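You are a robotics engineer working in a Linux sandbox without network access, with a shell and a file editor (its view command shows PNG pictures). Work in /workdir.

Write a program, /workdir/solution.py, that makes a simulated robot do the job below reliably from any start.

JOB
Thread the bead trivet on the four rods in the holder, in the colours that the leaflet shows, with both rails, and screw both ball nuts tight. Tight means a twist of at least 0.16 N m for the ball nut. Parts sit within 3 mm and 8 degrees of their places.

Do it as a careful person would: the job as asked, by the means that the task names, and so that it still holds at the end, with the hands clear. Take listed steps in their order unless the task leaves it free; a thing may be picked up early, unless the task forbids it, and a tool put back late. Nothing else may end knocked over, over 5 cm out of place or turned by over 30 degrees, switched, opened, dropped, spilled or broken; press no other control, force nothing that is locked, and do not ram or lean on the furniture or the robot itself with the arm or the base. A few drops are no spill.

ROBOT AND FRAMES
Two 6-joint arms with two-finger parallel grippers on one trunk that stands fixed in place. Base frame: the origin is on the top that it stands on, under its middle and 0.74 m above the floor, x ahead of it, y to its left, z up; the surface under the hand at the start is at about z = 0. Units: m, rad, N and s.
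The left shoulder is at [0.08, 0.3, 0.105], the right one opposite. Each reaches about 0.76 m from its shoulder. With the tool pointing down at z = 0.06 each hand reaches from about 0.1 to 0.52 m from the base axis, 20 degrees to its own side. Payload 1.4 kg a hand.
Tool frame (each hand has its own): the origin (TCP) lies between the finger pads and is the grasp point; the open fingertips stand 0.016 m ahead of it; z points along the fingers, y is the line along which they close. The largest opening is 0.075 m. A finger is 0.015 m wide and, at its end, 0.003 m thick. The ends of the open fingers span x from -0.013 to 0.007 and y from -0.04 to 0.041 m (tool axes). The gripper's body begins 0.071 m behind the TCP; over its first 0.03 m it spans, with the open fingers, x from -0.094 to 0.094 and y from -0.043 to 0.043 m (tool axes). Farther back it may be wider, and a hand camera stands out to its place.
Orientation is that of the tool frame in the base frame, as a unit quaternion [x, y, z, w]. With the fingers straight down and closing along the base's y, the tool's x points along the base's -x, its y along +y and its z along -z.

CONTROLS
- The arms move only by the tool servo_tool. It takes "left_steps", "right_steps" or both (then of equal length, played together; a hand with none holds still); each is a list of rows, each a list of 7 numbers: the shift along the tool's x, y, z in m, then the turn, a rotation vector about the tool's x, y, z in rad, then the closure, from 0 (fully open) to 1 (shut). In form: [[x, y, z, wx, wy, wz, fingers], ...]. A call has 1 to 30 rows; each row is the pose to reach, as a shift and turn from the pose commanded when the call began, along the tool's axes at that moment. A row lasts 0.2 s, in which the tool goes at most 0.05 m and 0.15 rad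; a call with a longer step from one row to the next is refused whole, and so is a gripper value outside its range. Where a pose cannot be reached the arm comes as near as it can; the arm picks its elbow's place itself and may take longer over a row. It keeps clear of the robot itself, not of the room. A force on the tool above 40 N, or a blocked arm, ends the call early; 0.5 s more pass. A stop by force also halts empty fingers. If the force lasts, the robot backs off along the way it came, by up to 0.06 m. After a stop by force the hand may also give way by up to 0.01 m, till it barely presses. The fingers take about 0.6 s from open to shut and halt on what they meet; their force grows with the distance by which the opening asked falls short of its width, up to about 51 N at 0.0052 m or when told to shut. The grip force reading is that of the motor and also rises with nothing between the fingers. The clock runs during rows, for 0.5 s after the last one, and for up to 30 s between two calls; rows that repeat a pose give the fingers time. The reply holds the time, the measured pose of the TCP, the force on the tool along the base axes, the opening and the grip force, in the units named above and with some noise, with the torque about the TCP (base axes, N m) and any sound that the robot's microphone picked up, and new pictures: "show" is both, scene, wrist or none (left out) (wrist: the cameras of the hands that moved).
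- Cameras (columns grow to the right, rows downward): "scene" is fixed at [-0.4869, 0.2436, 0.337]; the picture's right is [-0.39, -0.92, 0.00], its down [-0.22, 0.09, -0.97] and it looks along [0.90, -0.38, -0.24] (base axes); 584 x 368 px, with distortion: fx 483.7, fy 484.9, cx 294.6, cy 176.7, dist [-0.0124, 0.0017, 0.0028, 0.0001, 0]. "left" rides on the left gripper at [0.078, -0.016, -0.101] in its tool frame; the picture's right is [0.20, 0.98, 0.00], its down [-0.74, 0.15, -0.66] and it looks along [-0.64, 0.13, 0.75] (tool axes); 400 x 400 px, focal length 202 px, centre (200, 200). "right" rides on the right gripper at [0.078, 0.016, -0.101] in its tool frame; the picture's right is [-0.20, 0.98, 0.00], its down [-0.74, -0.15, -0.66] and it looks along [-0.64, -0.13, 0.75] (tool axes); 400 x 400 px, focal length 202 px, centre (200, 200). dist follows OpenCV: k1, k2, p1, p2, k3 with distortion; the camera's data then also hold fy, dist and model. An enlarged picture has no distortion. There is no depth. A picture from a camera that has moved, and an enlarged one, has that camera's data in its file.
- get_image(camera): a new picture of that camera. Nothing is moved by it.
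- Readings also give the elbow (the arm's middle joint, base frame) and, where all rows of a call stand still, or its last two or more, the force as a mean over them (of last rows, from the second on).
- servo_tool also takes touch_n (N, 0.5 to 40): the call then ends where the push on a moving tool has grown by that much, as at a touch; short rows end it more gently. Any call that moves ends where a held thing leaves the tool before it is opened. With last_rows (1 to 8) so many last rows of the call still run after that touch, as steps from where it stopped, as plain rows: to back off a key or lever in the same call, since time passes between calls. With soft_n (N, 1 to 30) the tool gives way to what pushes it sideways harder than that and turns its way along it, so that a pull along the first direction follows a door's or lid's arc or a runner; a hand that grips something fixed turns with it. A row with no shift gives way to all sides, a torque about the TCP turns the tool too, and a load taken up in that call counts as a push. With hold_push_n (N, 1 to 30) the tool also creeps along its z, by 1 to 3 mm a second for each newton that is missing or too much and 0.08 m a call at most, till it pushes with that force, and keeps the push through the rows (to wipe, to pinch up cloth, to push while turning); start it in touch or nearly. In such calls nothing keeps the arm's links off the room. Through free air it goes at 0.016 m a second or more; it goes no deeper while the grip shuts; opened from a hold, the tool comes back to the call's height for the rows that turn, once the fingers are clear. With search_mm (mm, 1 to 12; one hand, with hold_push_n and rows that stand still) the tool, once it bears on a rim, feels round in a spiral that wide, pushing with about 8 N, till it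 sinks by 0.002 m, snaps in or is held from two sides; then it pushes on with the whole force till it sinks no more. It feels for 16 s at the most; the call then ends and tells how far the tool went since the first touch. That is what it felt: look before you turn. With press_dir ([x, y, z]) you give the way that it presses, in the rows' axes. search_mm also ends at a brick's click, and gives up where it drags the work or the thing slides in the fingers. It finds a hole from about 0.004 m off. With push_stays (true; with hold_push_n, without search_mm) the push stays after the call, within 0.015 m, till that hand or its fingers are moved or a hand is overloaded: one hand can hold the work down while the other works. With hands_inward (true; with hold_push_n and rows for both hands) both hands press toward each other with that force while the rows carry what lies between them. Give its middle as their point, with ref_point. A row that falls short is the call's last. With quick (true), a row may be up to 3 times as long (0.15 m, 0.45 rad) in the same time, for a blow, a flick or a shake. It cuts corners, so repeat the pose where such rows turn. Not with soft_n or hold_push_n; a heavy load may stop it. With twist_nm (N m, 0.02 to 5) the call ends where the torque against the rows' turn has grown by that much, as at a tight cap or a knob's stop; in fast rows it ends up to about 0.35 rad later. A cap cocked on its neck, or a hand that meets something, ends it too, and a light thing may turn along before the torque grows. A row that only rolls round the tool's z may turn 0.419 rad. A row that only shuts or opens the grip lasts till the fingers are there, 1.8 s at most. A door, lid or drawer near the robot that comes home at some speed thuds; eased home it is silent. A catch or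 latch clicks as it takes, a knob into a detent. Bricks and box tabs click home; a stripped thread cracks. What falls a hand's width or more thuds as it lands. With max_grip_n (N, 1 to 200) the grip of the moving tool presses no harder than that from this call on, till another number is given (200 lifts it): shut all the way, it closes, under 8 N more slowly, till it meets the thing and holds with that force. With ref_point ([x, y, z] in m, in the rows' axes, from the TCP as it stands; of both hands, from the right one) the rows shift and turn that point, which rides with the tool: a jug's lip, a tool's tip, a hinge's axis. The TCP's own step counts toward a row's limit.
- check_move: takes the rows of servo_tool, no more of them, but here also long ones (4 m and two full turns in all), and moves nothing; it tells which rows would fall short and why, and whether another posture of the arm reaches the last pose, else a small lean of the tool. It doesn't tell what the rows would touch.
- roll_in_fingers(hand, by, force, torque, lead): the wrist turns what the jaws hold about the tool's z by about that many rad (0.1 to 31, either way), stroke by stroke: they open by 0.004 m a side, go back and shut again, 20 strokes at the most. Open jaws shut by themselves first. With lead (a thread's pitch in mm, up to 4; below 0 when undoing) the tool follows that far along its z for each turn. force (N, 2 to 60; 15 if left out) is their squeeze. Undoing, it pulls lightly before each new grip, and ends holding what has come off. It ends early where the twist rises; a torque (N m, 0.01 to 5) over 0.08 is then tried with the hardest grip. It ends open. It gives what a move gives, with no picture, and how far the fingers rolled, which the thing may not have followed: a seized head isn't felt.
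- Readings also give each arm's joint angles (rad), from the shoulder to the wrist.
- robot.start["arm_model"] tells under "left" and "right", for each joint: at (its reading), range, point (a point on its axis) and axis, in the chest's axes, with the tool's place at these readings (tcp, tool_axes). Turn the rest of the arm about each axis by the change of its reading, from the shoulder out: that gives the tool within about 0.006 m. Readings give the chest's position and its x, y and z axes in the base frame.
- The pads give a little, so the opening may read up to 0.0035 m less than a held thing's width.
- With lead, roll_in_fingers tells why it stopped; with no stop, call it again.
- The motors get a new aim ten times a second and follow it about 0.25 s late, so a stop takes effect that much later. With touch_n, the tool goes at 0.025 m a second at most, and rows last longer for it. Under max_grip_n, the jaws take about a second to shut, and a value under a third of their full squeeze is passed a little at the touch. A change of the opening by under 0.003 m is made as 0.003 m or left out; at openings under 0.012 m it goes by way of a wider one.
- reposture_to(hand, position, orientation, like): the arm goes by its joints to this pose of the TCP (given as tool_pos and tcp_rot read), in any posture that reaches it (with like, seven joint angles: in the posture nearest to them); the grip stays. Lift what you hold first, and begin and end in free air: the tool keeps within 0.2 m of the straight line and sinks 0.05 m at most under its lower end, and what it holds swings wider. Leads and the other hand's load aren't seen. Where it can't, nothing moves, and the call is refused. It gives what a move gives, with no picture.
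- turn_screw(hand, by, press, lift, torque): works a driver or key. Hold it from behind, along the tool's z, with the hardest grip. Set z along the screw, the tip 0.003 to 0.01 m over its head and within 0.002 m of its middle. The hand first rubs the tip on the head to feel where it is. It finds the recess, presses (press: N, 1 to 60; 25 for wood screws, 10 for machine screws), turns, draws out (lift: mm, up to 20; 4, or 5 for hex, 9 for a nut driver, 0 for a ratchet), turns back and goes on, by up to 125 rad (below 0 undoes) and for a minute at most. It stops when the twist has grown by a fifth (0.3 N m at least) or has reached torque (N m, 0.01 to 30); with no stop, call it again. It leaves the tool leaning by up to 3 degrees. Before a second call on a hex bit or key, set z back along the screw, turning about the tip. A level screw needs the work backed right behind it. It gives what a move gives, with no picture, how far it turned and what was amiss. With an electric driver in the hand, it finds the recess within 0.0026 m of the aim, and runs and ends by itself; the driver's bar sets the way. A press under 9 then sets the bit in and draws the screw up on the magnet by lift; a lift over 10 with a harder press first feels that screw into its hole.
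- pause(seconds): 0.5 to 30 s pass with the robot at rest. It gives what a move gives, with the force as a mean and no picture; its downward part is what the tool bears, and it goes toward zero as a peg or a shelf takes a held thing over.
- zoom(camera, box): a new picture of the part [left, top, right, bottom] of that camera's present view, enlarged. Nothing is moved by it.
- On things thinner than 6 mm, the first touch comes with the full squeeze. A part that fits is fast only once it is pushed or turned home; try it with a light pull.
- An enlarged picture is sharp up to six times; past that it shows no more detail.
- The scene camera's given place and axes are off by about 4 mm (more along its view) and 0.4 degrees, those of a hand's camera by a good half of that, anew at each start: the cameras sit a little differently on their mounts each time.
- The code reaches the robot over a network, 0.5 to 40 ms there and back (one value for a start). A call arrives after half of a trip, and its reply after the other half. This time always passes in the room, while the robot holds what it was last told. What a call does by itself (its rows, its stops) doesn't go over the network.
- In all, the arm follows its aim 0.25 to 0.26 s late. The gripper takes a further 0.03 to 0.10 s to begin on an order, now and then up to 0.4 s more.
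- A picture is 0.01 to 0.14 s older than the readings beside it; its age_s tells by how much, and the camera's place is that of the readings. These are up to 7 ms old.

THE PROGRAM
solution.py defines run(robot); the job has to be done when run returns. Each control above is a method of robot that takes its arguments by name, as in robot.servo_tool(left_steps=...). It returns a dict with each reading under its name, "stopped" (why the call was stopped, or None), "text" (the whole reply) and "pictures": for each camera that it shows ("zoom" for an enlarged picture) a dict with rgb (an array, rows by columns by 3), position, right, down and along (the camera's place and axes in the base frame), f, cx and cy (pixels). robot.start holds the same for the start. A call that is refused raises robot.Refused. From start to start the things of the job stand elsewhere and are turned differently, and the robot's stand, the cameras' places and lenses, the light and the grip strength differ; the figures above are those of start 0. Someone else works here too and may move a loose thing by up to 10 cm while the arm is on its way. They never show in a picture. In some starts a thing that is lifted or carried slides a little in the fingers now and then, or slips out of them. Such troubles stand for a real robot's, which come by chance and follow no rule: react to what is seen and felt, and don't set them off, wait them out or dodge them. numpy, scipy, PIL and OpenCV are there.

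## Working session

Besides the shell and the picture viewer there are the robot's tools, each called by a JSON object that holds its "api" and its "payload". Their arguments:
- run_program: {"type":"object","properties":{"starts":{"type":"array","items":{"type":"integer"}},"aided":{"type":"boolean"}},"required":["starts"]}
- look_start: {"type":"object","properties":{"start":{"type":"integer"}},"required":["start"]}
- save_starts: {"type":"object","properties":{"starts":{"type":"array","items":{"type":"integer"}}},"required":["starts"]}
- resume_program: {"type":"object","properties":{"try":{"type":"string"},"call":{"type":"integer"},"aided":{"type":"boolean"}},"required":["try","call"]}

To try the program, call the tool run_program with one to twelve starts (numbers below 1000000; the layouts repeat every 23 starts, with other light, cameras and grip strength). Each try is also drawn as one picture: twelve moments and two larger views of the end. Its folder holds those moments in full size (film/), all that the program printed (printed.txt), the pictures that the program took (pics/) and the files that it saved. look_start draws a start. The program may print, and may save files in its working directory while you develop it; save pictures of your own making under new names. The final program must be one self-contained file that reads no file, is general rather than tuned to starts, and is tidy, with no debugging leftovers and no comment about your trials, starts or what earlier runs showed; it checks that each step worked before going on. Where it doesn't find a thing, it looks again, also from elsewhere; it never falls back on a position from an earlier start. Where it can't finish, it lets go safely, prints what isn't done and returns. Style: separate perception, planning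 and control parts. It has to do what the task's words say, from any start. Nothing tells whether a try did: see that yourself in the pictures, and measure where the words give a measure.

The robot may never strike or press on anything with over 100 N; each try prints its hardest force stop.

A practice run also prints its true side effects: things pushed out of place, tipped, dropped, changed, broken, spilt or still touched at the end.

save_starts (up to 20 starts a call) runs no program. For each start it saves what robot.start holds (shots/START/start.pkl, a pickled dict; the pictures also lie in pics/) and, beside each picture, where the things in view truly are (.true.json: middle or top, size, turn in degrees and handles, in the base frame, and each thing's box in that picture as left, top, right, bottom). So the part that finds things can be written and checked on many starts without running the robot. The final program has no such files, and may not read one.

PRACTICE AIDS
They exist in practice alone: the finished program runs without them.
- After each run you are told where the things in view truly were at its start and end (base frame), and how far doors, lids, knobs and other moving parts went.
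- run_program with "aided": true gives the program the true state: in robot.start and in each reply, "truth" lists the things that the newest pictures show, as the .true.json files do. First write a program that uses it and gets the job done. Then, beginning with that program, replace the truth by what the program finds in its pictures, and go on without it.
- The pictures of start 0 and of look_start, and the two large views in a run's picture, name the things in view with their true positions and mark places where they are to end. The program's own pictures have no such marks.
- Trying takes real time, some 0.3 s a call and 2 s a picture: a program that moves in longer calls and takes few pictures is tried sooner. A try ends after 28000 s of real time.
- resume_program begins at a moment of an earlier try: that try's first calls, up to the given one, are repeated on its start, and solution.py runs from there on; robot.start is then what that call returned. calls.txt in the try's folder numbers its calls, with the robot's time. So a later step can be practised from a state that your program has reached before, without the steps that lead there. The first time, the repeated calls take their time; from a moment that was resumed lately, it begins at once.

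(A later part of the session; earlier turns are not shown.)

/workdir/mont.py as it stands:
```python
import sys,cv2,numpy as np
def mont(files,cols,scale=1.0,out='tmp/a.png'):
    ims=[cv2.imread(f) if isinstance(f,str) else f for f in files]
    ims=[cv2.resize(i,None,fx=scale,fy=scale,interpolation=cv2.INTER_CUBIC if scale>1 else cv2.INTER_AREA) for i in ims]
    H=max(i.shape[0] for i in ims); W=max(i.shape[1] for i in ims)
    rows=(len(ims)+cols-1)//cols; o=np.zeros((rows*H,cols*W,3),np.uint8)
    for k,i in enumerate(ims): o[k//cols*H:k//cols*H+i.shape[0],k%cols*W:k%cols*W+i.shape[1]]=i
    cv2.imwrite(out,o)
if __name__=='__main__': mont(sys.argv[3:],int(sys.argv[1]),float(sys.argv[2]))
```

{"api": "run_program", "payload": {"starts": [0,2,7,8,11,15,16,18,19], "aided": true}}

```text
start 0: the program ran to its end; ended at 37 s after 40 calls; force stops 0; side effects: none; picture: runs/010_start0/film.png
truly, at the start (base frame, m): trivet bead middle [0.469, -0.375, 0.015], turned -65.0 degrees; trivet bead middle [0.095, 0.062, 0.015], turned -48.0 degrees; trivet bead middle [0.207, 0.017, 0.015], turned -48.0 degrees; trivet bead middle [0.422, -0.278, 0.015], turned -65.0 degrees; trivet bead middle [0.136, 0.098, 0.015], turned -48.0 degrees; trivet bead middle [0.06, 0.102, 0.015], turned -48.0 degrees; trivet bead middle [0.167, -0.019, 0.015], turned -48.0 degrees; trivet bead middle [0.397, -0.35, 0.015], turned -65.0 degrees; trivet rail middle [0.317, 0.261, 0.007], turned 167.0 degrees; trivet bead middle [0.492, -0.424, 0.015], turned -65.0 degrees; trivet bead middle [0.131, 0.022, 0.015], turned -48.0 degrees; trivet bead middle [0.1, 0.138, 0.015], turned -48.0 degrees; trivet bead middle [0.445, -0.327, 0.015], turned -65.0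 degrees; trivet bead middle [0.443, -0.447, 0.015], turned -65.0 degrees; trivet bead middle [0.373, -0.301, 0.015], turned -65.0 degrees; trivet bead middle [0.42, -0.399, 0.015], turned -65.0 degrees
truly, at the end (base frame, m): trivet bead middle [0.469, -0.375, 0.015], turned -65.0 degrees; trivet bead middle [0.095, 0.062, 0.015], turned -48.0 degrees; trivet bead middle [0.207, 0.017, 0.015], turned -48.0 degrees; trivet bead middle [0.422, -0.278, 0.015], turned -65.0 degrees; trivet bead middle [0.136, 0.098, 0.015], turned -48.0 degrees; trivet bead middle [0.06, 0.102, 0.015], turned -48.0 degrees; trivet bead middle [0.167, -0.019, 0.015], turned -48.0 degrees; trivet bead middle [0.397, -0.35, 0.015], turned -65.0 degrees; trivet rail middle [0.317, 0.261, 0.007], turned 167.0 degrees; trivet bead middle [0.492, -0.424, 0.015], turned -65.0 degrees; trivet bead middle [0.131, 0.022, 0.015], turned -48.0 degrees; trivet bead middle [0.1, 0.138, 0.015], turned -48.0 degrees; trivet bead middle [0.445, -0.327, 0.015], turned -65.0 degrees; trivet bead middle [0.443, -0.447, 0.015], turned -65.0 degrees; trivet bead middle [0.373, -0.301, 0.015], turned -65.0 degrees; trivet bead middle [0.42, -0.399, 0.015], turned -65.0 degrees

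start 2: the program ran to its end; ended at 37 s after 40 calls; force stops 0; side effects: none; picture: runs/010_start2/film.png
truly, at the start (base frame, m): trivet bead middle [0.34, -0.358, 0.015], turned -91.0 degrees; trivet bead middle [0.288, 0.235, 0.015], turned -84.0 degrees; trivet bead middle [0.353, 0.133, 0.015], turned -84.0 degrees; trivet bead middle [0.342, -0.25, 0.015], turned -91.0 degrees; trivet bead middle [0.342, 0.24, 0.015], turned -84.0 degrees; trivet bead middle [0.283, 0.288, 0.015], turned -84.0 degrees; trivet bead middle [0.299, 0.127, 0.015], turned -84.0 degrees; trivet bead middle [0.287, -0.303, 0.015], turned -91.0 degrees; trivet rail middle [0.492, 0.228, 0.007], turned -84.0 degrees; trivet bead middle [0.339, -0.412, 0.015], turned -91.0 degrees; trivet bead middle [0.294, 0.181, 0.015], turned -84.0 degrees; trivet bead middle [0.336, 0.294, 0.015], turned -84.0 degrees; trivet bead middle [0.341, -0.304, 0.015], turned -91.0 degrees; trivet bead middle [0.285, -0.411, 0.015], turned -91.0 degrees; trivet bead middle [0.288, -0.249, 0.015], turned -91.0 degrees; trivet bead middle [0.286, -0.357, 0.015], turned -91.0 degrees
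truly, at the end (base frame, m): trivet bead middle [0.34, -0.358, 0.015], turned -91.0 degrees; trivet bead middle [0.288, 0.235, 0.015], turned -84.0 degrees; trivet bead middle [0.353, 0.133, 0.015], turned -84.0 degrees; trivet bead middle [0.342, -0.25, 0.015], turned -91.0 degrees; trivet bead middle [0.342, 0.24, 0.015], turned -84.0 degrees; trivet bead middle [0.283, 0.288, 0.015], turned -84.0 degrees; trivet bead middle [0.299, 0.127, 0.015], turned -84.0 degrees; trivet bead middle [0.287, -0.303, 0.015], turned -91.0 degrees; trivet rail middle [0.492, 0.228, 0.007], turned -84.0 degrees; trivet bead middle [0.339, -0.412, 0.015], turned -91.0 degrees; trivet bead middle [0.294, 0.181, 0.015], turned -84.0 degrees; trivet bead middle [0.336, 0.294, 0.015], turned -84.0 degrees; trivet bead middle [0.341, -0.304, 0.015], turned -91.0 degrees; trivet bead middle [0.285, -0.411, 0.015], turned -91.0 degrees; trivet bead middle [0.288, -0.249, 0.015], turned -91.0 degrees; trivet bead middle [0.286, -0.357, 0.015], turned -91.0 degrees

start 7: the program ran to its end; ended at 37 s after 40 calls; force stops 0; side effects: none; picture: runs/010_start7/film.png
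truly, at the start (base frame, m): trivet bead middle [0.484, -0.353, 0.015], turned -34.0 degrees; trivet bead middle [0.125, 0.059, 0.015], turned -44.0 degrees; trivet bead middle [0.394, -0.293, 0.015], turned -34.0 degrees; trivet bead middle [0.162, 0.098, 0.015], turned -44.0 degrees; trivet bead middle [0.086, 0.096, 0.015], turned -44.0 degrees; trivet bead middle [0.202, -0.016, 0.015], turned -44.0 degrees; trivet bead middle [0.409, -0.368, 0.015], turned -34.0 degrees; trivet rail middle [0.28, 0.138, 0.007], turned -10.0 degrees; trivet bead middle [0.528, -0.384, 0.015], turned -34.0 degrees; trivet bead middle [0.123, 0.135, 0.015], turned -44.0 degrees; trivet bead middle [0.439, -0.323, 0.015], turned -34.0 degrees; trivet bead middle [0.364, -0.337, 0.015], turned -34.0 degrees; trivet bead middle [0.453, -0.398, 0.015], turned -34.0 degrees; trivet bead middle [0.201, 0.06, 0.015], turned -44.0 degrees; trivet rail middle [0.601, -0.278, 0.007], turned 21.0 degrees; ball nut middle [0.258, -0.121, 0.012], turned -28.0 degrees
truly, at the end (base frame, m): trivet bead middle [0.484, -0.353, 0.015], turned -34.0 degrees; trivet bead middle [0.125, 0.059, 0.015], turned -44.0 degrees; trivet bead middle [0.394, -0.293, 0.015], turned -34.0 degrees; trivet bead middle [0.162, 0.098, 0.015], turned -44.0 degrees; trivet bead middle [0.086, 0.096, 0.015], turned -44.0 degrees; trivet bead middle [0.202, -0.016, 0.015], turned -44.0 degrees; trivet bead middle [0.409, -0.368, 0.015], turned -34.0 degrees; trivet rail middle [0.28, 0.138, 0.007], turned -10.0 degrees; trivet bead middle [0.528, -0.384, 0.015], turned -34.0 degrees; trivet bead middle [0.123, 0.135, 0.015], turned -44.0 degrees; trivet bead middle [0.439, -0.323, 0.015], turned -34.0 degrees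; trivet bead middle [0.498, -0.428, 0.015], turned -34.0 degrees; trivet bead middle [0.364, -0.337, 0.015], turned -34.0 degrees; trivet bead middle [0.453, -0.398, 0.015], turned -34.0 degrees; trivet bead middle [0.201, 0.06, 0.015], turned -44.0 degrees; trivet rail middle [0.601, -0.278, 0.007], turned 21.0 degrees

start 8: the program ran to its end; ended at 38 s after 40 calls; force stops 0; side effects: none; picture: runs/010_start8/film.png
truly, at the start (base frame, m): trivet bead middle [0.635, -0.272, 0.015], turned -56.0 degrees; trivet bead middle [0.14, 0.052, 0.015], turned -46.0 degrees; trivet bead middle [0.254, 0.01, 0.015], turned -46.0 degrees; trivet bead middle [0.575, -0.182, 0.015], turned -56.0 degrees; trivet bead middle [0.179, 0.089, 0.015], turned -46.0 degrees; trivet bead middle [0.103, 0.091, 0.015], turned -46.0 degrees; trivet bead middle [0.214, -0.027, 0.015], turned -46.0 degrees; trivet bead middle [0.56, -0.257, 0.015], turned -56.0 degrees; trivet rail middle [0.253, 0.176, 0.007], turned 115.0 degrees; trivet bead middle [0.666, -0.316, 0.015], turned -56.0 degrees; trivet bead middle [0.177, 0.012, 0.015], turned -46.0 degrees; trivet bead middle [0.142, 0.128, 0.015], turned -46.0 degrees; trivet bead middle [0.605, -0.227, 0.015], turned -56.0 degrees; trivet bead middle [0.621, -0.347, 0.015], turned -56.0 degrees; trivet bead middle [0.53, -0.213, 0.015], turned -56.0 degrees; trivet bead middle [0.591, -0.302, 0.015], turned -56.0 degrees
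truly, at the end (base frame, m): trivet bead middle [0.635, -0.272, 0.015], turned -56.0 degrees; trivet bead middle [0.14, 0.052, 0.015], turned -46.0 degrees; trivet bead middle [0.254, 0.01, 0.015], turned -46.0 degrees; trivet bead middle [0.575, -0.182, 0.015], turned -56.0 degrees; trivet bead middle [0.179, 0.089, 0.015], turned -46.0 degrees; trivet bead middle [0.103, 0.091, 0.015], turned -46.0 degrees; trivet bead middle [0.214, -0.027, 0.015], turned -46.0 degrees; trivet bead middle [0.56, -0.257, 0.015], turned -56.0 degrees; trivet rail middle [0.253, 0.176, 0.007], turned 115.0 degrees; trivet bead middle [0.666, -0.316, 0.015], turned -56.0 degrees; trivet bead middle [0.177, 0.012, 0.015], turned -46.0 degrees; trivet bead middle [0.142, 0.128, 0.015], turned -46.0 degrees; trivet bead middle [0.605, -0.227, 0.015], turned -56.0 degrees; trivet bead middle [0.621, -0.347, 0.015], turned -56.0 degrees; trivet bead middle [0.53, -0.213, 0.015], turned -56.0 degrees; trivet bead middle [0.591, -0.302, 0.015], turned -56.0 degrees

start 11: the program ran to its end; ended at 37 s after 40 calls; force stops 0; side effects: none; picture: runs/010_start11/film.png
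truly, at the start (base frame, m): trivet bead middle [0.188, 0.069, 0.015], turned -119.0 degrees; trivet bead middle [0.439, 0.368, 0.015], turned -143.0 degrees; trivet bead middle [0.385, 0.26, 0.015], turned -143.0 degrees; trivet bead middle [0.241, 0.163, 0.015], turned -119.0 degrees; trivet bead middle [0.471, 0.325, 0.015], turned -143.0 degrees; trivet bead middle [0.482, 0.4, 0.015], turned -143.0 degrees; trivet bead middle [0.352, 0.303, 0.015], turned -143.0 degrees; trivet bead middle [0.167, 0.142, 0.015], turned -119.0 degrees; trivet rail middle [0.652, 0.259, 0.007], turned -114.0 degrees; trivet bead middle [0.396, 0.336, 0.015], turned -143.0 degrees; trivet bead middle [0.514, 0.357, 0.015], turned -143.0 degrees; trivet bead middle [0.214, 0.116, 0.015], turned -119.0 degrees; trivet bead middle [0.115, 0.048, 0.015], turned -119.0 degrees; trivet bead middle [0.193, 0.189, 0.015], turned -119.0 degrees; trivet bead middle [0.141, 0.095, 0.015], turned -119.0 degrees; trivet bead middle [0.428, 0.292, 0.015], turned -143.0 degrees
truly, at the end (base frame, m): trivet bead middle [0.188, 0.069, 0.015], turned -119.0 degrees; trivet bead middle [0.439, 0.368, 0.015], turned -143.0 degrees; trivet bead middle [0.385, 0.26, 0.015], turned -143.0 degrees; trivet bead middle [0.241, 0.163, 0.015], turned -119.0 degrees; trivet bead middle [0.471, 0.325, 0.015], turned -143.0 degrees; trivet bead middle [0.482, 0.4, 0.015], turned -143.0 degrees; trivet bead middle [0.352, 0.303, 0.015], turned -143.0 degrees; trivet bead middle [0.167, 0.142, 0.015], turned -119.0 degrees; trivet rail middle [0.652, 0.259, 0.007], turned -114.0 degrees; trivet bead middle [0.396, 0.336, 0.015], turned -143.0 degrees; trivet bead middle [0.514, 0.357, 0.015], turned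 -143.0 degrees; trivet bead middle [0.214, 0.116, 0.015], turned -119.0 degrees; trivet bead middle [0.115, 0.048, 0.015], turned -119.0 degrees; trivet bead middle [0.193, 0.189, 0.015], turned -119.0 degrees; trivet bead middle [0.141, 0.095, 0.015], turned -119.0 degrees; trivet bead middle [0.428, 0.292, 0.015], turned -143.0 degrees

start 15: the program ran to its end; ended at 37 s after 40 calls; force stops 0; side effects: none; picture: runs/010_start15/film.png
truly, at the start (base frame, m): trivet bead middle [0.201, 0.066, 0.015], turned -122.0 degrees; trivet bead middle [0.512, 0.439, 0.015], turned -163.0 degrees; trivet bead middle [0.424, 0.356, 0.015], turned -163.0 degrees; trivet bead middle [0.258, 0.158, 0.015], turned -122.0 degrees; trivet bead middle [0.527, 0.387, 0.015], turned -163.0 degrees; trivet bead middle [0.564, 0.455, 0.015], turned -163.0 degrees; trivet bead middle [0.408, 0.408, 0.015], turned -163.0 degrees; trivet bead middle [0.183, 0.14, 0.015], turned -122.0 degrees; trivet rail middle [0.64, 0.252, 0.007], turned 122.0 degrees; trivet bead middle [0.172, 0.02, 0.015], turned -122.0 degrees; trivet bead middle [0.46, 0.424, 0.015], turned -163.0 degrees; trivet bead middle [0.579, 0.403, 0.015], turned -163.0 degrees; trivet bead middle [0.229, 0.112, 0.015], turned -122.0 degrees; trivet bead middle [0.126, 0.049, 0.015], turned -122.0 degrees; trivet bead middle [0.212, 0.186, 0.015], turned -122.0 degrees; trivet bead middle [0.155, 0.094, 0.015], turned -122.0 degrees
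truly, at the end (base frame, m): trivet bead middle [0.201, 0.066, 0.015], turned -122.0 degrees; trivet bead middle [0.512, 0.439, 0.015], turned -163.0 degrees; trivet bead middle [0.424, 0.356, 0.015], turned -163.0 degrees; trivet bead middle [0.258, 0.158, 0.015], turned -122.0 degrees; trivet bead middle [0.527, 0.387, 0.015], turned -163.0 degrees; trivet bead middle [0.564, 0.455, 0.015], turned -163.0 degrees; trivet bead middle [0.408, 0.408, 0.015], turned -163.0 degrees; trivet bead middle [0.183, 0.14, 0.015], turned -122.0 degrees; trivet rail middle [0.64, 0.252, 0.007], turned 122.0 degrees; trivet bead middle [0.172, 0.02, 0.015], turned -122.0 degrees; trivet bead middle [0.46, 0.424, 0.015], turned -163.0 degrees; trivet bead middle [0.579, 0.403, 0.015], turned -163.0 degrees; trivet bead middle [0.229, 0.112, 0.015], turned -122.0 degrees; trivet bead middle [0.126, 0.049, 0.015], turned -122.0 degrees; trivet bead middle [0.212, 0.186, 0.015], turned -122.0 degrees; trivet bead middle [0.155, 0.094, 0.015], turned -122.0 degrees

start 16: the program ran to its end; ended at 37 s after 40 calls; force stops 0; side effects: none; picture: runs/010_start16/film.png
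truly, at the start (base frame, m): trivet bead middle [0.509, -0.354, 0.015], turned -28.0 degrees; trivet bead middle [0.138, -0.107, 0.015], turned -51.0 degrees; trivet bead middle [0.248, -0.156, 0.015], turned -51.0 degrees; trivet bead middle [0.414, -0.303, 0.015], turned -28.0 degrees; trivet bead middle [0.18, -0.072, 0.015], turned -51.0 degrees; trivet bead middle [0.104, -0.065, 0.015], turned -51.0 degrees; trivet bead middle [0.206, -0.19, 0.015], turned -51.0 degrees; trivet bead middle [0.436, -0.376, 0.015], turned -28.0 degrees; trivet rail middle [0.258, 0.141, 0.007], turned 81.0 degrees; trivet bead middle [0.557, -0.379, 0.015], turned -28.0 degrees; trivet bead middle [0.172, -0.148, 0.015], turned -51.0 degrees; trivet bead middle [0.145, -0.031, 0.015], turned -51.0 degrees; trivet bead middle [0.462, -0.328, 0.015], turned -28.0 degrees; trivet bead middle [0.532, -0.427, 0.015], turned -28.0 degrees; trivet bead middle [0.389, -0.351, 0.015], turned -28.0 degrees; trivet bead middle [0.484, -0.401, 0.015], turned -28.0 degrees
truly, at the end (base frame, m): trivet bead middle [0.509, -0.354, 0.015], turned -28.0 degrees; trivet bead middle [0.138, -0.107, 0.015], turned -51.0 degrees; trivet bead middle [0.248, -0.156, 0.015], turned -51.0 degrees; trivet bead middle [0.414, -0.303, 0.015], turned -28.0 degrees; trivet bead middle [0.18, -0.072, 0.015], turned -51.0 degrees; trivet bead middle [0.104, -0.065, 0.015], turned -51.0 degrees; trivet bead middle [0.206, -0.19, 0.015], turned -51.0 degrees; trivet bead middle [0.436, -0.376, 0.015], turned -28.0 degrees; trivet rail middle [0.258, 0.141, 0.007], turned 81.0 degrees; trivet bead middle [0.557, -0.379, 0.015], turned -28.0 degrees; trivet bead middle [0.172, -0.148, 0.015], turned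 -51.0 degrees; trivet bead middle [0.145, -0.031, 0.015], turned -51.0 degrees; trivet bead middle [0.462, -0.328, 0.015], turned -28.0 degrees; trivet bead middle [0.532, -0.427, 0.015], turned -28.0 degrees; trivet bead middle [0.389, -0.351, 0.015], turned -28.0 degrees; trivet bead middle [0.484, -0.401, 0.015], turned -28.0 degrees

start 18: the program ran to its end; ended at 38 s after 40 calls; force stops 0; side effects: none; picture: runs/010_start18/film.png
truly, at the start (base frame, m): trivet bead middle [0.331, -0.386, 0.015], turned -88.0 degrees; trivet bead middle [0.293, 0.236, 0.015], turned -77.0 degrees; trivet bead middle [0.37, 0.143, 0.015], turned -77.0 degrees; trivet bead middle [0.327, -0.278, 0.015], turned -88.0 degrees; trivet bead middle [0.346, 0.248, 0.015], turned -77.0 degrees; trivet bead middle [0.282, 0.289, 0.015], turned -77.0 degrees; trivet bead middle [0.317, 0.131, 0.015], turned -77.0 degrees; trivet bead middle [0.275, -0.334, 0.015], turned -88.0 degrees; trivet rail middle [0.565, 0.228, 0.007], turned -121.0 degrees; trivet bead middle [0.333, -0.44, 0.015], turned -88.0 degrees; trivet bead middle [0.305, 0.184, 0.015], turned -77.0 degrees; trivet bead middle [0.334, 0.301, 0.015], turned -77.0 degrees; trivet bead middle [0.329, -0.332, 0.015], turned -88.0 degrees; trivet bead middle [0.279, -0.442, 0.015], turned -88.0 degrees; trivet bead middle [0.273, -0.28, 0.015], turned -88.0 degrees; trivet bead middle [0.277, -0.388, 0.015], turned -88.0 degrees
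truly, at the end (base frame, m): trivet bead middle [0.331, -0.386, 0.015], turned -88.0 degrees; trivet bead middle [0.293, 0.236, 0.015], turned -77.0 degrees; trivet bead middle [0.37, 0.143, 0.015], turned -77.0 degrees; trivet bead middle [0.327, -0.278, 0.015], turned -88.0 degrees; trivet bead middle [0.346, 0.248, 0.015], turned -77.0 degrees; trivet bead middle [0.282, 0.289, 0.015], turned -77.0 degrees; trivet bead middle [0.317, 0.131, 0.015], turned -77.0 degrees; trivet bead middle [0.275, -0.334, 0.015], turned -88.0 degrees; trivet rail middle [0.565, 0.228, 0.007], turned -121.0 degrees; trivet bead middle [0.333, -0.44, 0.015], turned -88.0 degrees; trivet bead middle [0.305, 0.184, 0.015], turned -77.0 degrees; trivet bead middle [0.334, 0.301, 0.015], turned -77.0 degrees; trivet bead middle [0.329, -0.332, 0.015], turned -88.0 degrees; trivet bead middle [0.279, -0.442, 0.015], turned -88.0 degrees; trivet bead middle [0.273, -0.28, 0.015], turned -88.0 degrees; trivet bead middle [0.277, -0.388, 0.015], turned -88.0 degrees

start 19: the program ran to its end; ended at 38 s after 40 calls; force stops 0; side effects: none; picture: runs/010_start19/film.png
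truly, at the start (base frame, m): trivet bead middle [0.308, -0.384, 0.015], turned -68.0 degrees; trivet bead middle [0.302, 0.24, 0.015], turned -87.0 degrees; trivet bead middle [0.363, 0.135, 0.015], turned -87.0 degrees; trivet bead middle [0.268, -0.283, 0.015], turned -68.0 degrees; trivet bead middle [0.356, 0.243, 0.015], turned -87.0 degrees; trivet bead middle [0.299, 0.294, 0.015], turned -87.0 degrees; trivet bead middle [0.309, 0.132, 0.015], turned -87.0 degrees; trivet bead middle [0.238, -0.353, 0.015], turned -68.0 degrees; trivet rail middle [0.154, -0.041, 0.007], turned 105.0 degrees; trivet bead middle [0.328, -0.434, 0.015], turned -68.0 degrees; trivet bead middle [0.305, 0.186, 0.015], turned -87.0 degrees; trivet bead middle [0.353, 0.297, 0.015], turned -87.0 degrees; trivet bead middle [0.288, -0.334, 0.015], turned -68.0 degrees; trivet bead middle [0.278, -0.454, 0.015], turned -68.0 degrees; trivet bead middle [0.218, -0.303, 0.015], turned -68.0 degrees; trivet bead middle [0.258, -0.404, 0.015], turned -68.0 degrees
truly, at the end (base frame, m): trivet bead middle [0.308, -0.384, 0.015], turned -68.0 degrees; trivet bead middle [0.302, 0.24, 0.015], turned -87.0 degrees; trivet bead middle [0.363, 0.135, 0.015], turned -87.0 degrees; trivet bead middle [0.268, -0.283, 0.015], turned -68.0 degrees; trivet bead middle [0.356, 0.243, 0.015], turned -87.0 degrees; trivet bead middle [0.299, 0.294, 0.015], turned -87.0 degrees; trivet bead middle [0.309, 0.132, 0.015], turned -87.0 degrees; trivet bead middle [0.238, -0.353, 0.015], turned -68.0 degrees; trivet rail middle [0.154, -0.041, 0.007], turned 105.0 degrees; trivet bead middle [0.328, -0.434, 0.015], turned -68.0 degrees; trivet bead middle [0.305, 0.186, 0.015], turned -87.0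 degrees; trivet bead middle [0.353, 0.297, 0.015], turned -87.0 degrees; trivet bead middle [0.288, -0.334, 0.015], turned -68.0 degrees; trivet bead middle [0.278, -0.454, 0.015], turned -68.0 degrees; trivet bead middle [0.218, -0.303, 0.015], turned -68.0 degrees; trivet bead middle [0.258, -0.404, 0.015], turned -68.0 degrees
```

```bash
cd /workdir; export PYTHONPATH=$PYTHONPATH:/workdir; python3 - <<'E'
from mont import mont
import glob
fs=[]
for r in ['runs/009_start9','runs/009_start12','runs/010_start8']:
    fs+=[f for f in sorted(glob.glob(r+'/pics/0*.png')) if 'zoom' not in f and '000' not in f]
mont(fs,6,0.72)
E
```

```text
(no output)
```

View /workdir/tmp/a.png

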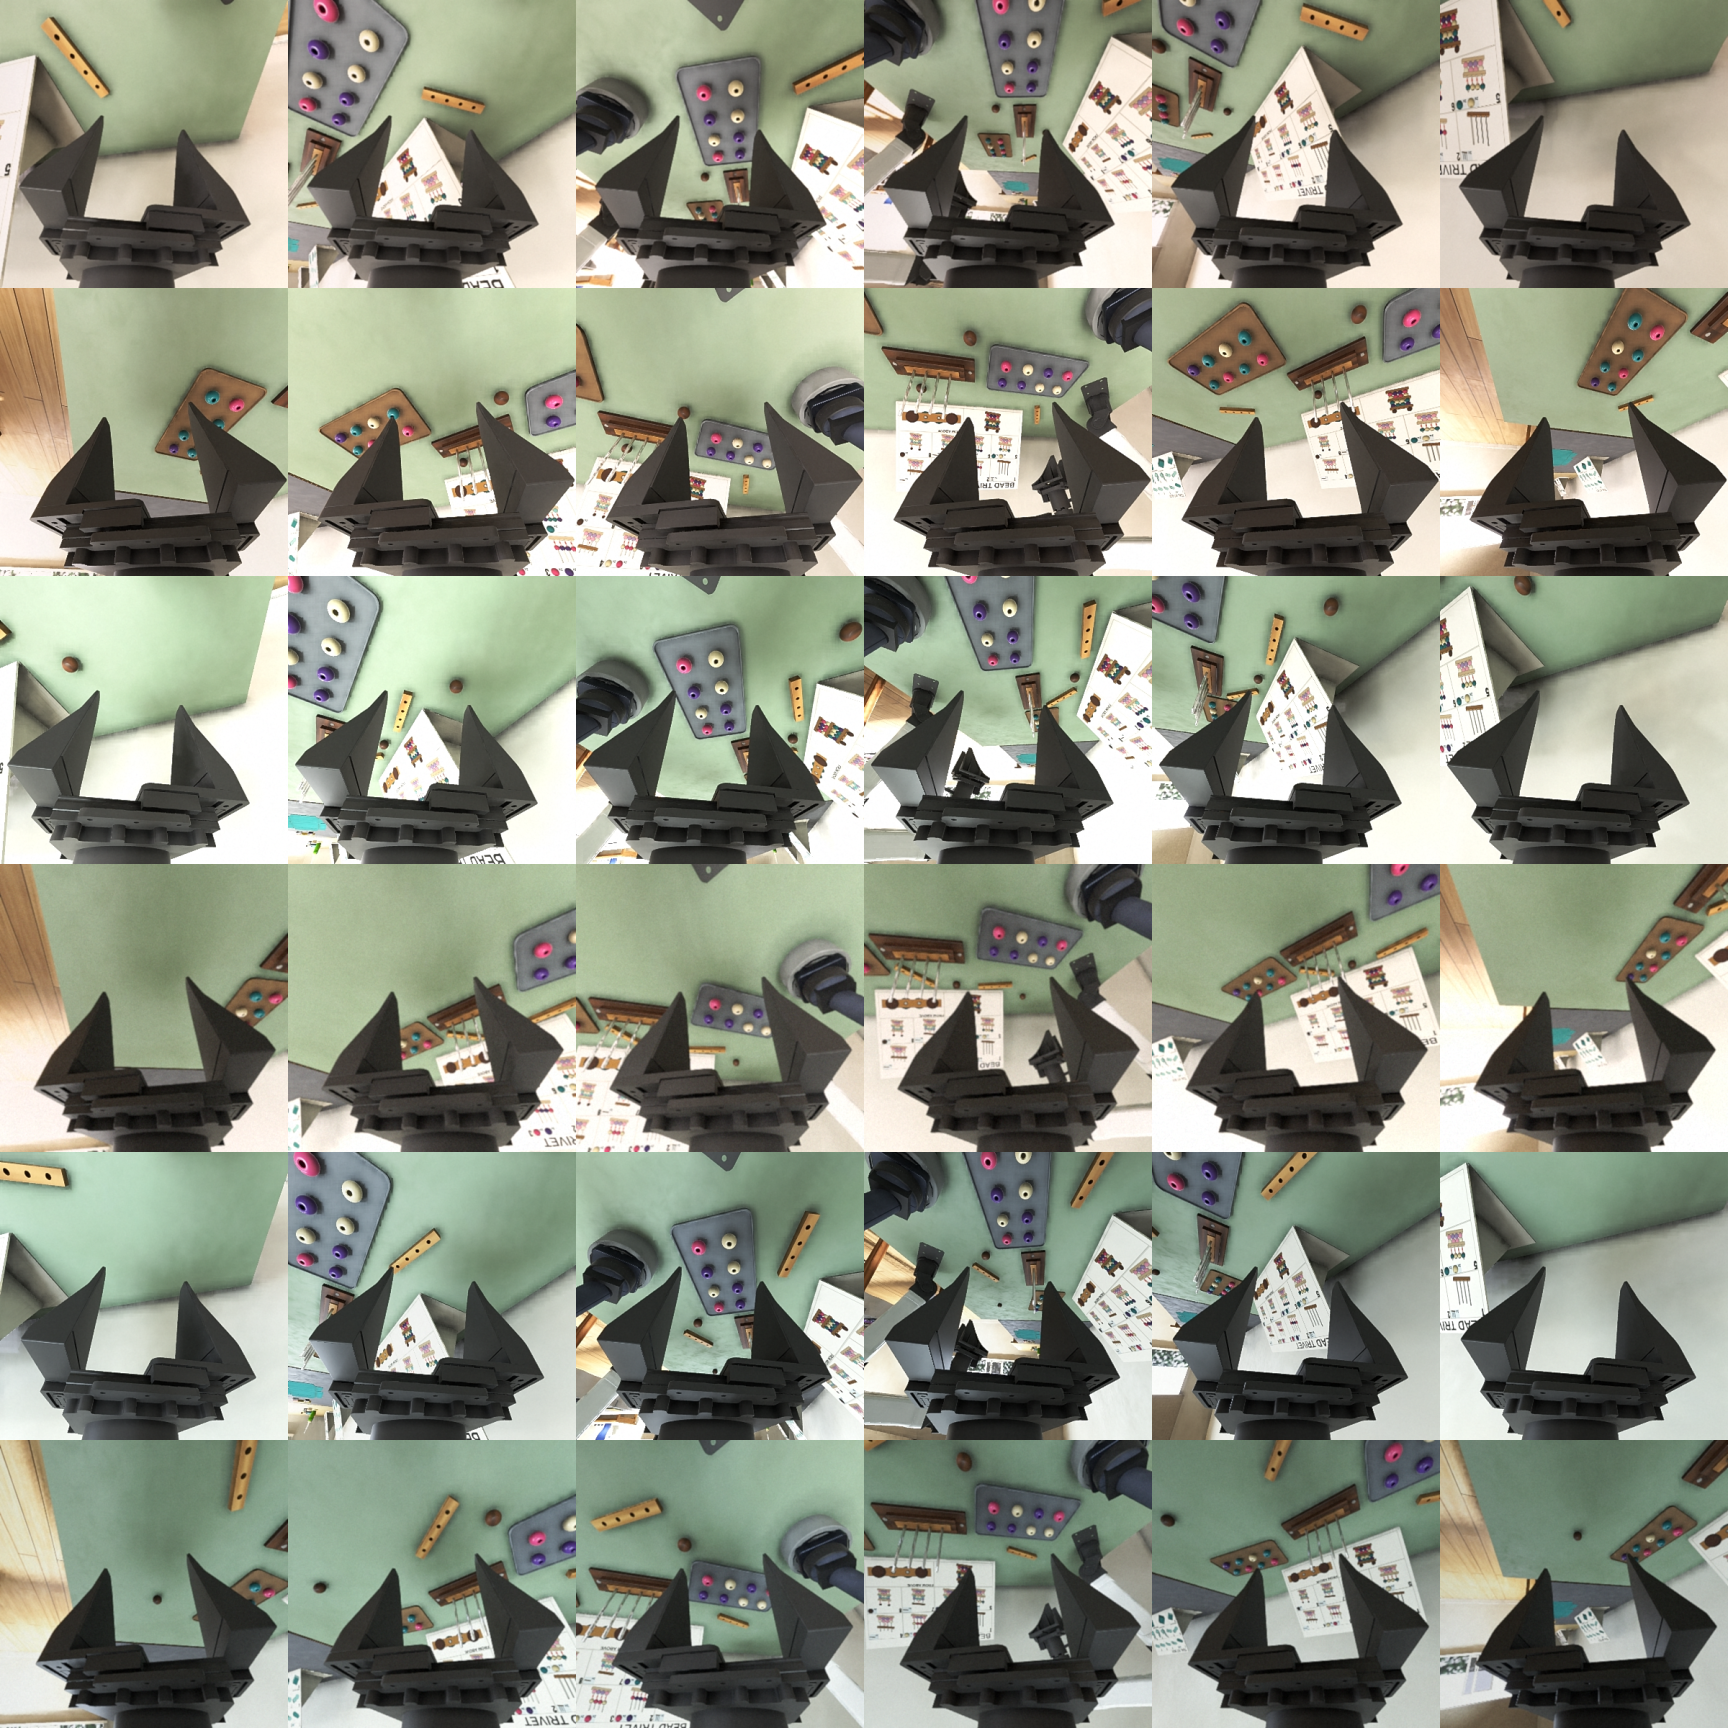

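```bash
cd /workdir && ls -R src dev exp tmp | head -100 && cat src/00_head.py src/10_geometry.py
```

```text
dev:
load.py
rec.py

exp:
base.py
e1.py
e2.py
e3.py
e4.py
e5.py
e6.py

src:
00_head.py
10_geometry.py

tmp:
a.png
b.png
cal14.py
err.py
err2.py
geo.py
geo2.py
j.py
k.py
m0.png
m1.png
obs14.pkl
t.py
top.py
"""Threads a bead trivet on the four rods of its holder and screws both ball nuts tight."""

from dataclasses import dataclass, field

import cv2
import numpy as np
from scipy import ndimage
from scipy.optimize import least_squares
from scipy.spatial import ConvexHull
from scipy.spatial.transform import Rotation


# ======================================================================================
# Geometry and kinematics
# ======================================================================================

UP = np.array([0.0, 0.0, 1.0])


def unit(v):
    v = np.asarray(v, float)
    return v / np.maximum(np.linalg.norm(v, axis=-1, keepdims=True), 1e-12)


def rot(vector):
    return Rotation.from_rotvec(vector).as_matrix()


def rotvec(matrix):
    return Rotation.from_matrix(matrix).as_rotvec()


def about(axis, angle):
    """Rotation matrices about base axis 0, 1 or 2, for one angle or an array of them."""
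    angle = np.asarray(angle, float)
    out = np.zeros(angle.shape + (3, 3))
    i, j = (axis + 1) % 3, (axis + 2) % 3
    out[..., axis, axis] = 1.0
    out[..., i, i] = out[..., j, j] = np.cos(angle)
    out[..., j, i] = np.sin(angle)
    out[..., i, j] = -np.sin(angle)
    return out


def frame(rotation=None, origin=(0.0, 0.0, 0.0)):
    """Homogeneous transforms from rotations and origins (either may be an array of them)."""
    rotation = np.eye(3) if rotation is None else np.asarray(rotation)
    origin = np.asarray(origin, float)
    out = np.zeros(np.broadcast_shapes(rotation.shape[:-2], origin.shape[:-1]) + (4, 4))
    out[..., :3, :3] = rotation
    out[..., :3, 3] = origin
    out[..., 3, 3] = 1.0
    return out


def level_frame(x, y, yaw, z=0.0):
    return frame(about(2, yaw), np.stack(np.broadcast_arrays(x, y, z), -1))


def inverse(pose):
    back = np.swapaxes(pose[..., :3, :3], -1, -2)
    return frame(back, -np.einsum("...ij,...j->...i", back, pose[..., :3, 3]))


def carry(pose, points):
    """Points given in a frame, expressed in that frame's parent."""
    points = np.asarray(points, float)
    if pose.ndim == 2:
        return points @ pose[:3, :3].T + pose[:3, 3]
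    return points @ np.swapaxes(pose[..., :3, :3], -1, -2) + pose[..., None, :3, 3]


def shifted(pose, offset):
    return frame(pose[..., :3, :3], pose[..., :3, 3] + offset)


def nudged(pose, twist):
    """The pose turned and shifted a little along its own axes."""
    return pose @ frame(rot(twist[:3]), twist[3:])


def heading(vector):
    return np.arctan2(vector[..., 1], vector[..., 0])


def wrap(angle, period=2 * np.pi):
    return (angle + period / 2) % period - period / 2


def angle_between(a, b):
    return np.arccos(np.clip(np.sum(unit(a) * unit(b), -1), -1.0, 1.0))


def hand_axes(yaw, tilt, lean=0.0):
    """Tool axes for fingers that point down, tilted toward the heading yaw and leaned sideways."""
    return about(2, yaw) @ about(1, -np.asarray(tilt)) @ about(0, lean) @ np.diag([-1.0, 1.0, -1.0])


class Chain:
    """Closed-form kinematics of one arm: a yaw joint, three pitch joints, a swing and a roll."""

    JOINTS = [0, 1, 3, 4, 5, 6]
    SQUARE = np.array([0.0, 0.0, np.pi / 2, np.pi / 2, np.pi / 2, 0.0])

    def __init__(self, model, chest):
        turns = self.SQUARE - np.array(model["at"])[self.JOINTS]
        moved, points, axes = np.eye(4), [], []
        for joint, turn in zip(self.JOINTS, turns):
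            point, axis = np.array(model["point"][joint]) + chest, unit(model["axis"][joint])
            points.append(carry(moved, point))
            axes.append(moved[:3, :3] @ axis)
            moved = moved @ frame(rot(axis * turn), point - rot(axis * turn) @ point)
        flat = np.array([1.0, 0.0, 1.0])
        wrist = np.array([points[5][0], points[0][1], points[4][2]])
        self.limits = np.array(model["range"])[self.JOINTS]
        self.signs = np.sign([axes[0][2], axes[1][1], axes[2][1], axes[3][1], axes[4][0], axes[5][2]])
        self.foot = points[0] * [1.0, 1.0, 0.0]
        self.links = [(b - a) * flat for a, b in zip([self.foot] + points[1:4], points[1:4] + [wrist])]
        self.tool = frame(hand_axes(0.0, 0.0), (carry(moved, np.array(model["tcp"]) + chest) - wrist) * flat)

    def skeleton(self, q):
        """Shoulder, elbow, forearm end and wrist, and the pose of the tool."""
        a = (np.asarray(q) - self.SQUARE) * self.signs
        axes = about(2, a[..., 0])
        points = [self.foot + axes @ self.links[0]]
        for k in (1, 2, 3):
            axes = axes @ about(1, a[..., k])
            points.append(points[-1] + axes @ self.links[k])
        axes = axes @ about(0, a[..., 4]) @ about(2, a[..., 5])
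        return np.stack(points, -2), frame(axes, points[-1]) @ self.tool

    def forward(self, q):
        return self.skeleton(q)[1]

    def solve(self, pose):
        """Joint angles for tool poses, elbow up; NaN where the arm is too short."""
        wrist = pose @ inverse(self.tool)
        reach = wrist[..., :3, 3] - self.foot
        yaw = heading(reach)
        axes = about(2, -yaw) @ wrist[..., :3, :3]
        pitch = np.arctan2(axes[..., 0, 2], axes[..., 2, 2])
        swing = -np.arcsin(np.clip(axes[..., 1, 2], -1.0, 1.0))
        roll = np.arctan2(axes[..., 1, 0], axes[..., 1, 1])
        shoulder, upper, fore, drop = (link[0] + 1j * link[2] for link in self.links)
        span = np.hypot(reach[..., 0], reach[..., 1]) + 1j * reach[..., 2]
        span = span - shoulder - drop * np.exp(-1j * pitch)
        cosine = (abs(span) ** 2 + abs(upper) ** 2 - abs(fore) ** 2) / (2 * abs(span) * abs(upper))
        spread = np.where(np.abs(cosine) < 1, np.arccos(np.clip(cosine, -1.0, 1.0)), np.nan)
        first = np.angle(upper) - np.angle(span) - spread
        with np.errstate(invalid="ignore"):
            second = wrap(np.angle(fore) - np.angle(span - upper * np.exp(-1j * first)) - first)
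        a = np.stack([yaw, first, second, pitch - first - second, swing, roll], -1)
        return self.SQUARE + a * self.signs

    def slack(self, q):
        """Distance of the tightest joint from its limit; negative where the pose is out of reach."""
        room = np.minimum(q - self.limits[:, 0], self.limits[:, 1] - q)
        return np.nan_to_num(room.min(-1), nan=-1.0)

    def jacobian(self, q, point=(0.0, 0.0, 0.0)):
        """Shift of a point of the tool (rows 0-2) and turn of the tool (rows 3-5) per joint."""
        step = 1e-5
        here, there = self.forward(q), self.forward(q + step * np.eye(6))
        shift = carry(there, [point])[:, 0] - carry(here, point)
        return np.hstack([shift, rotvec(there[:, :3, :3] @ here[:3, :3].T)]).T / step
```

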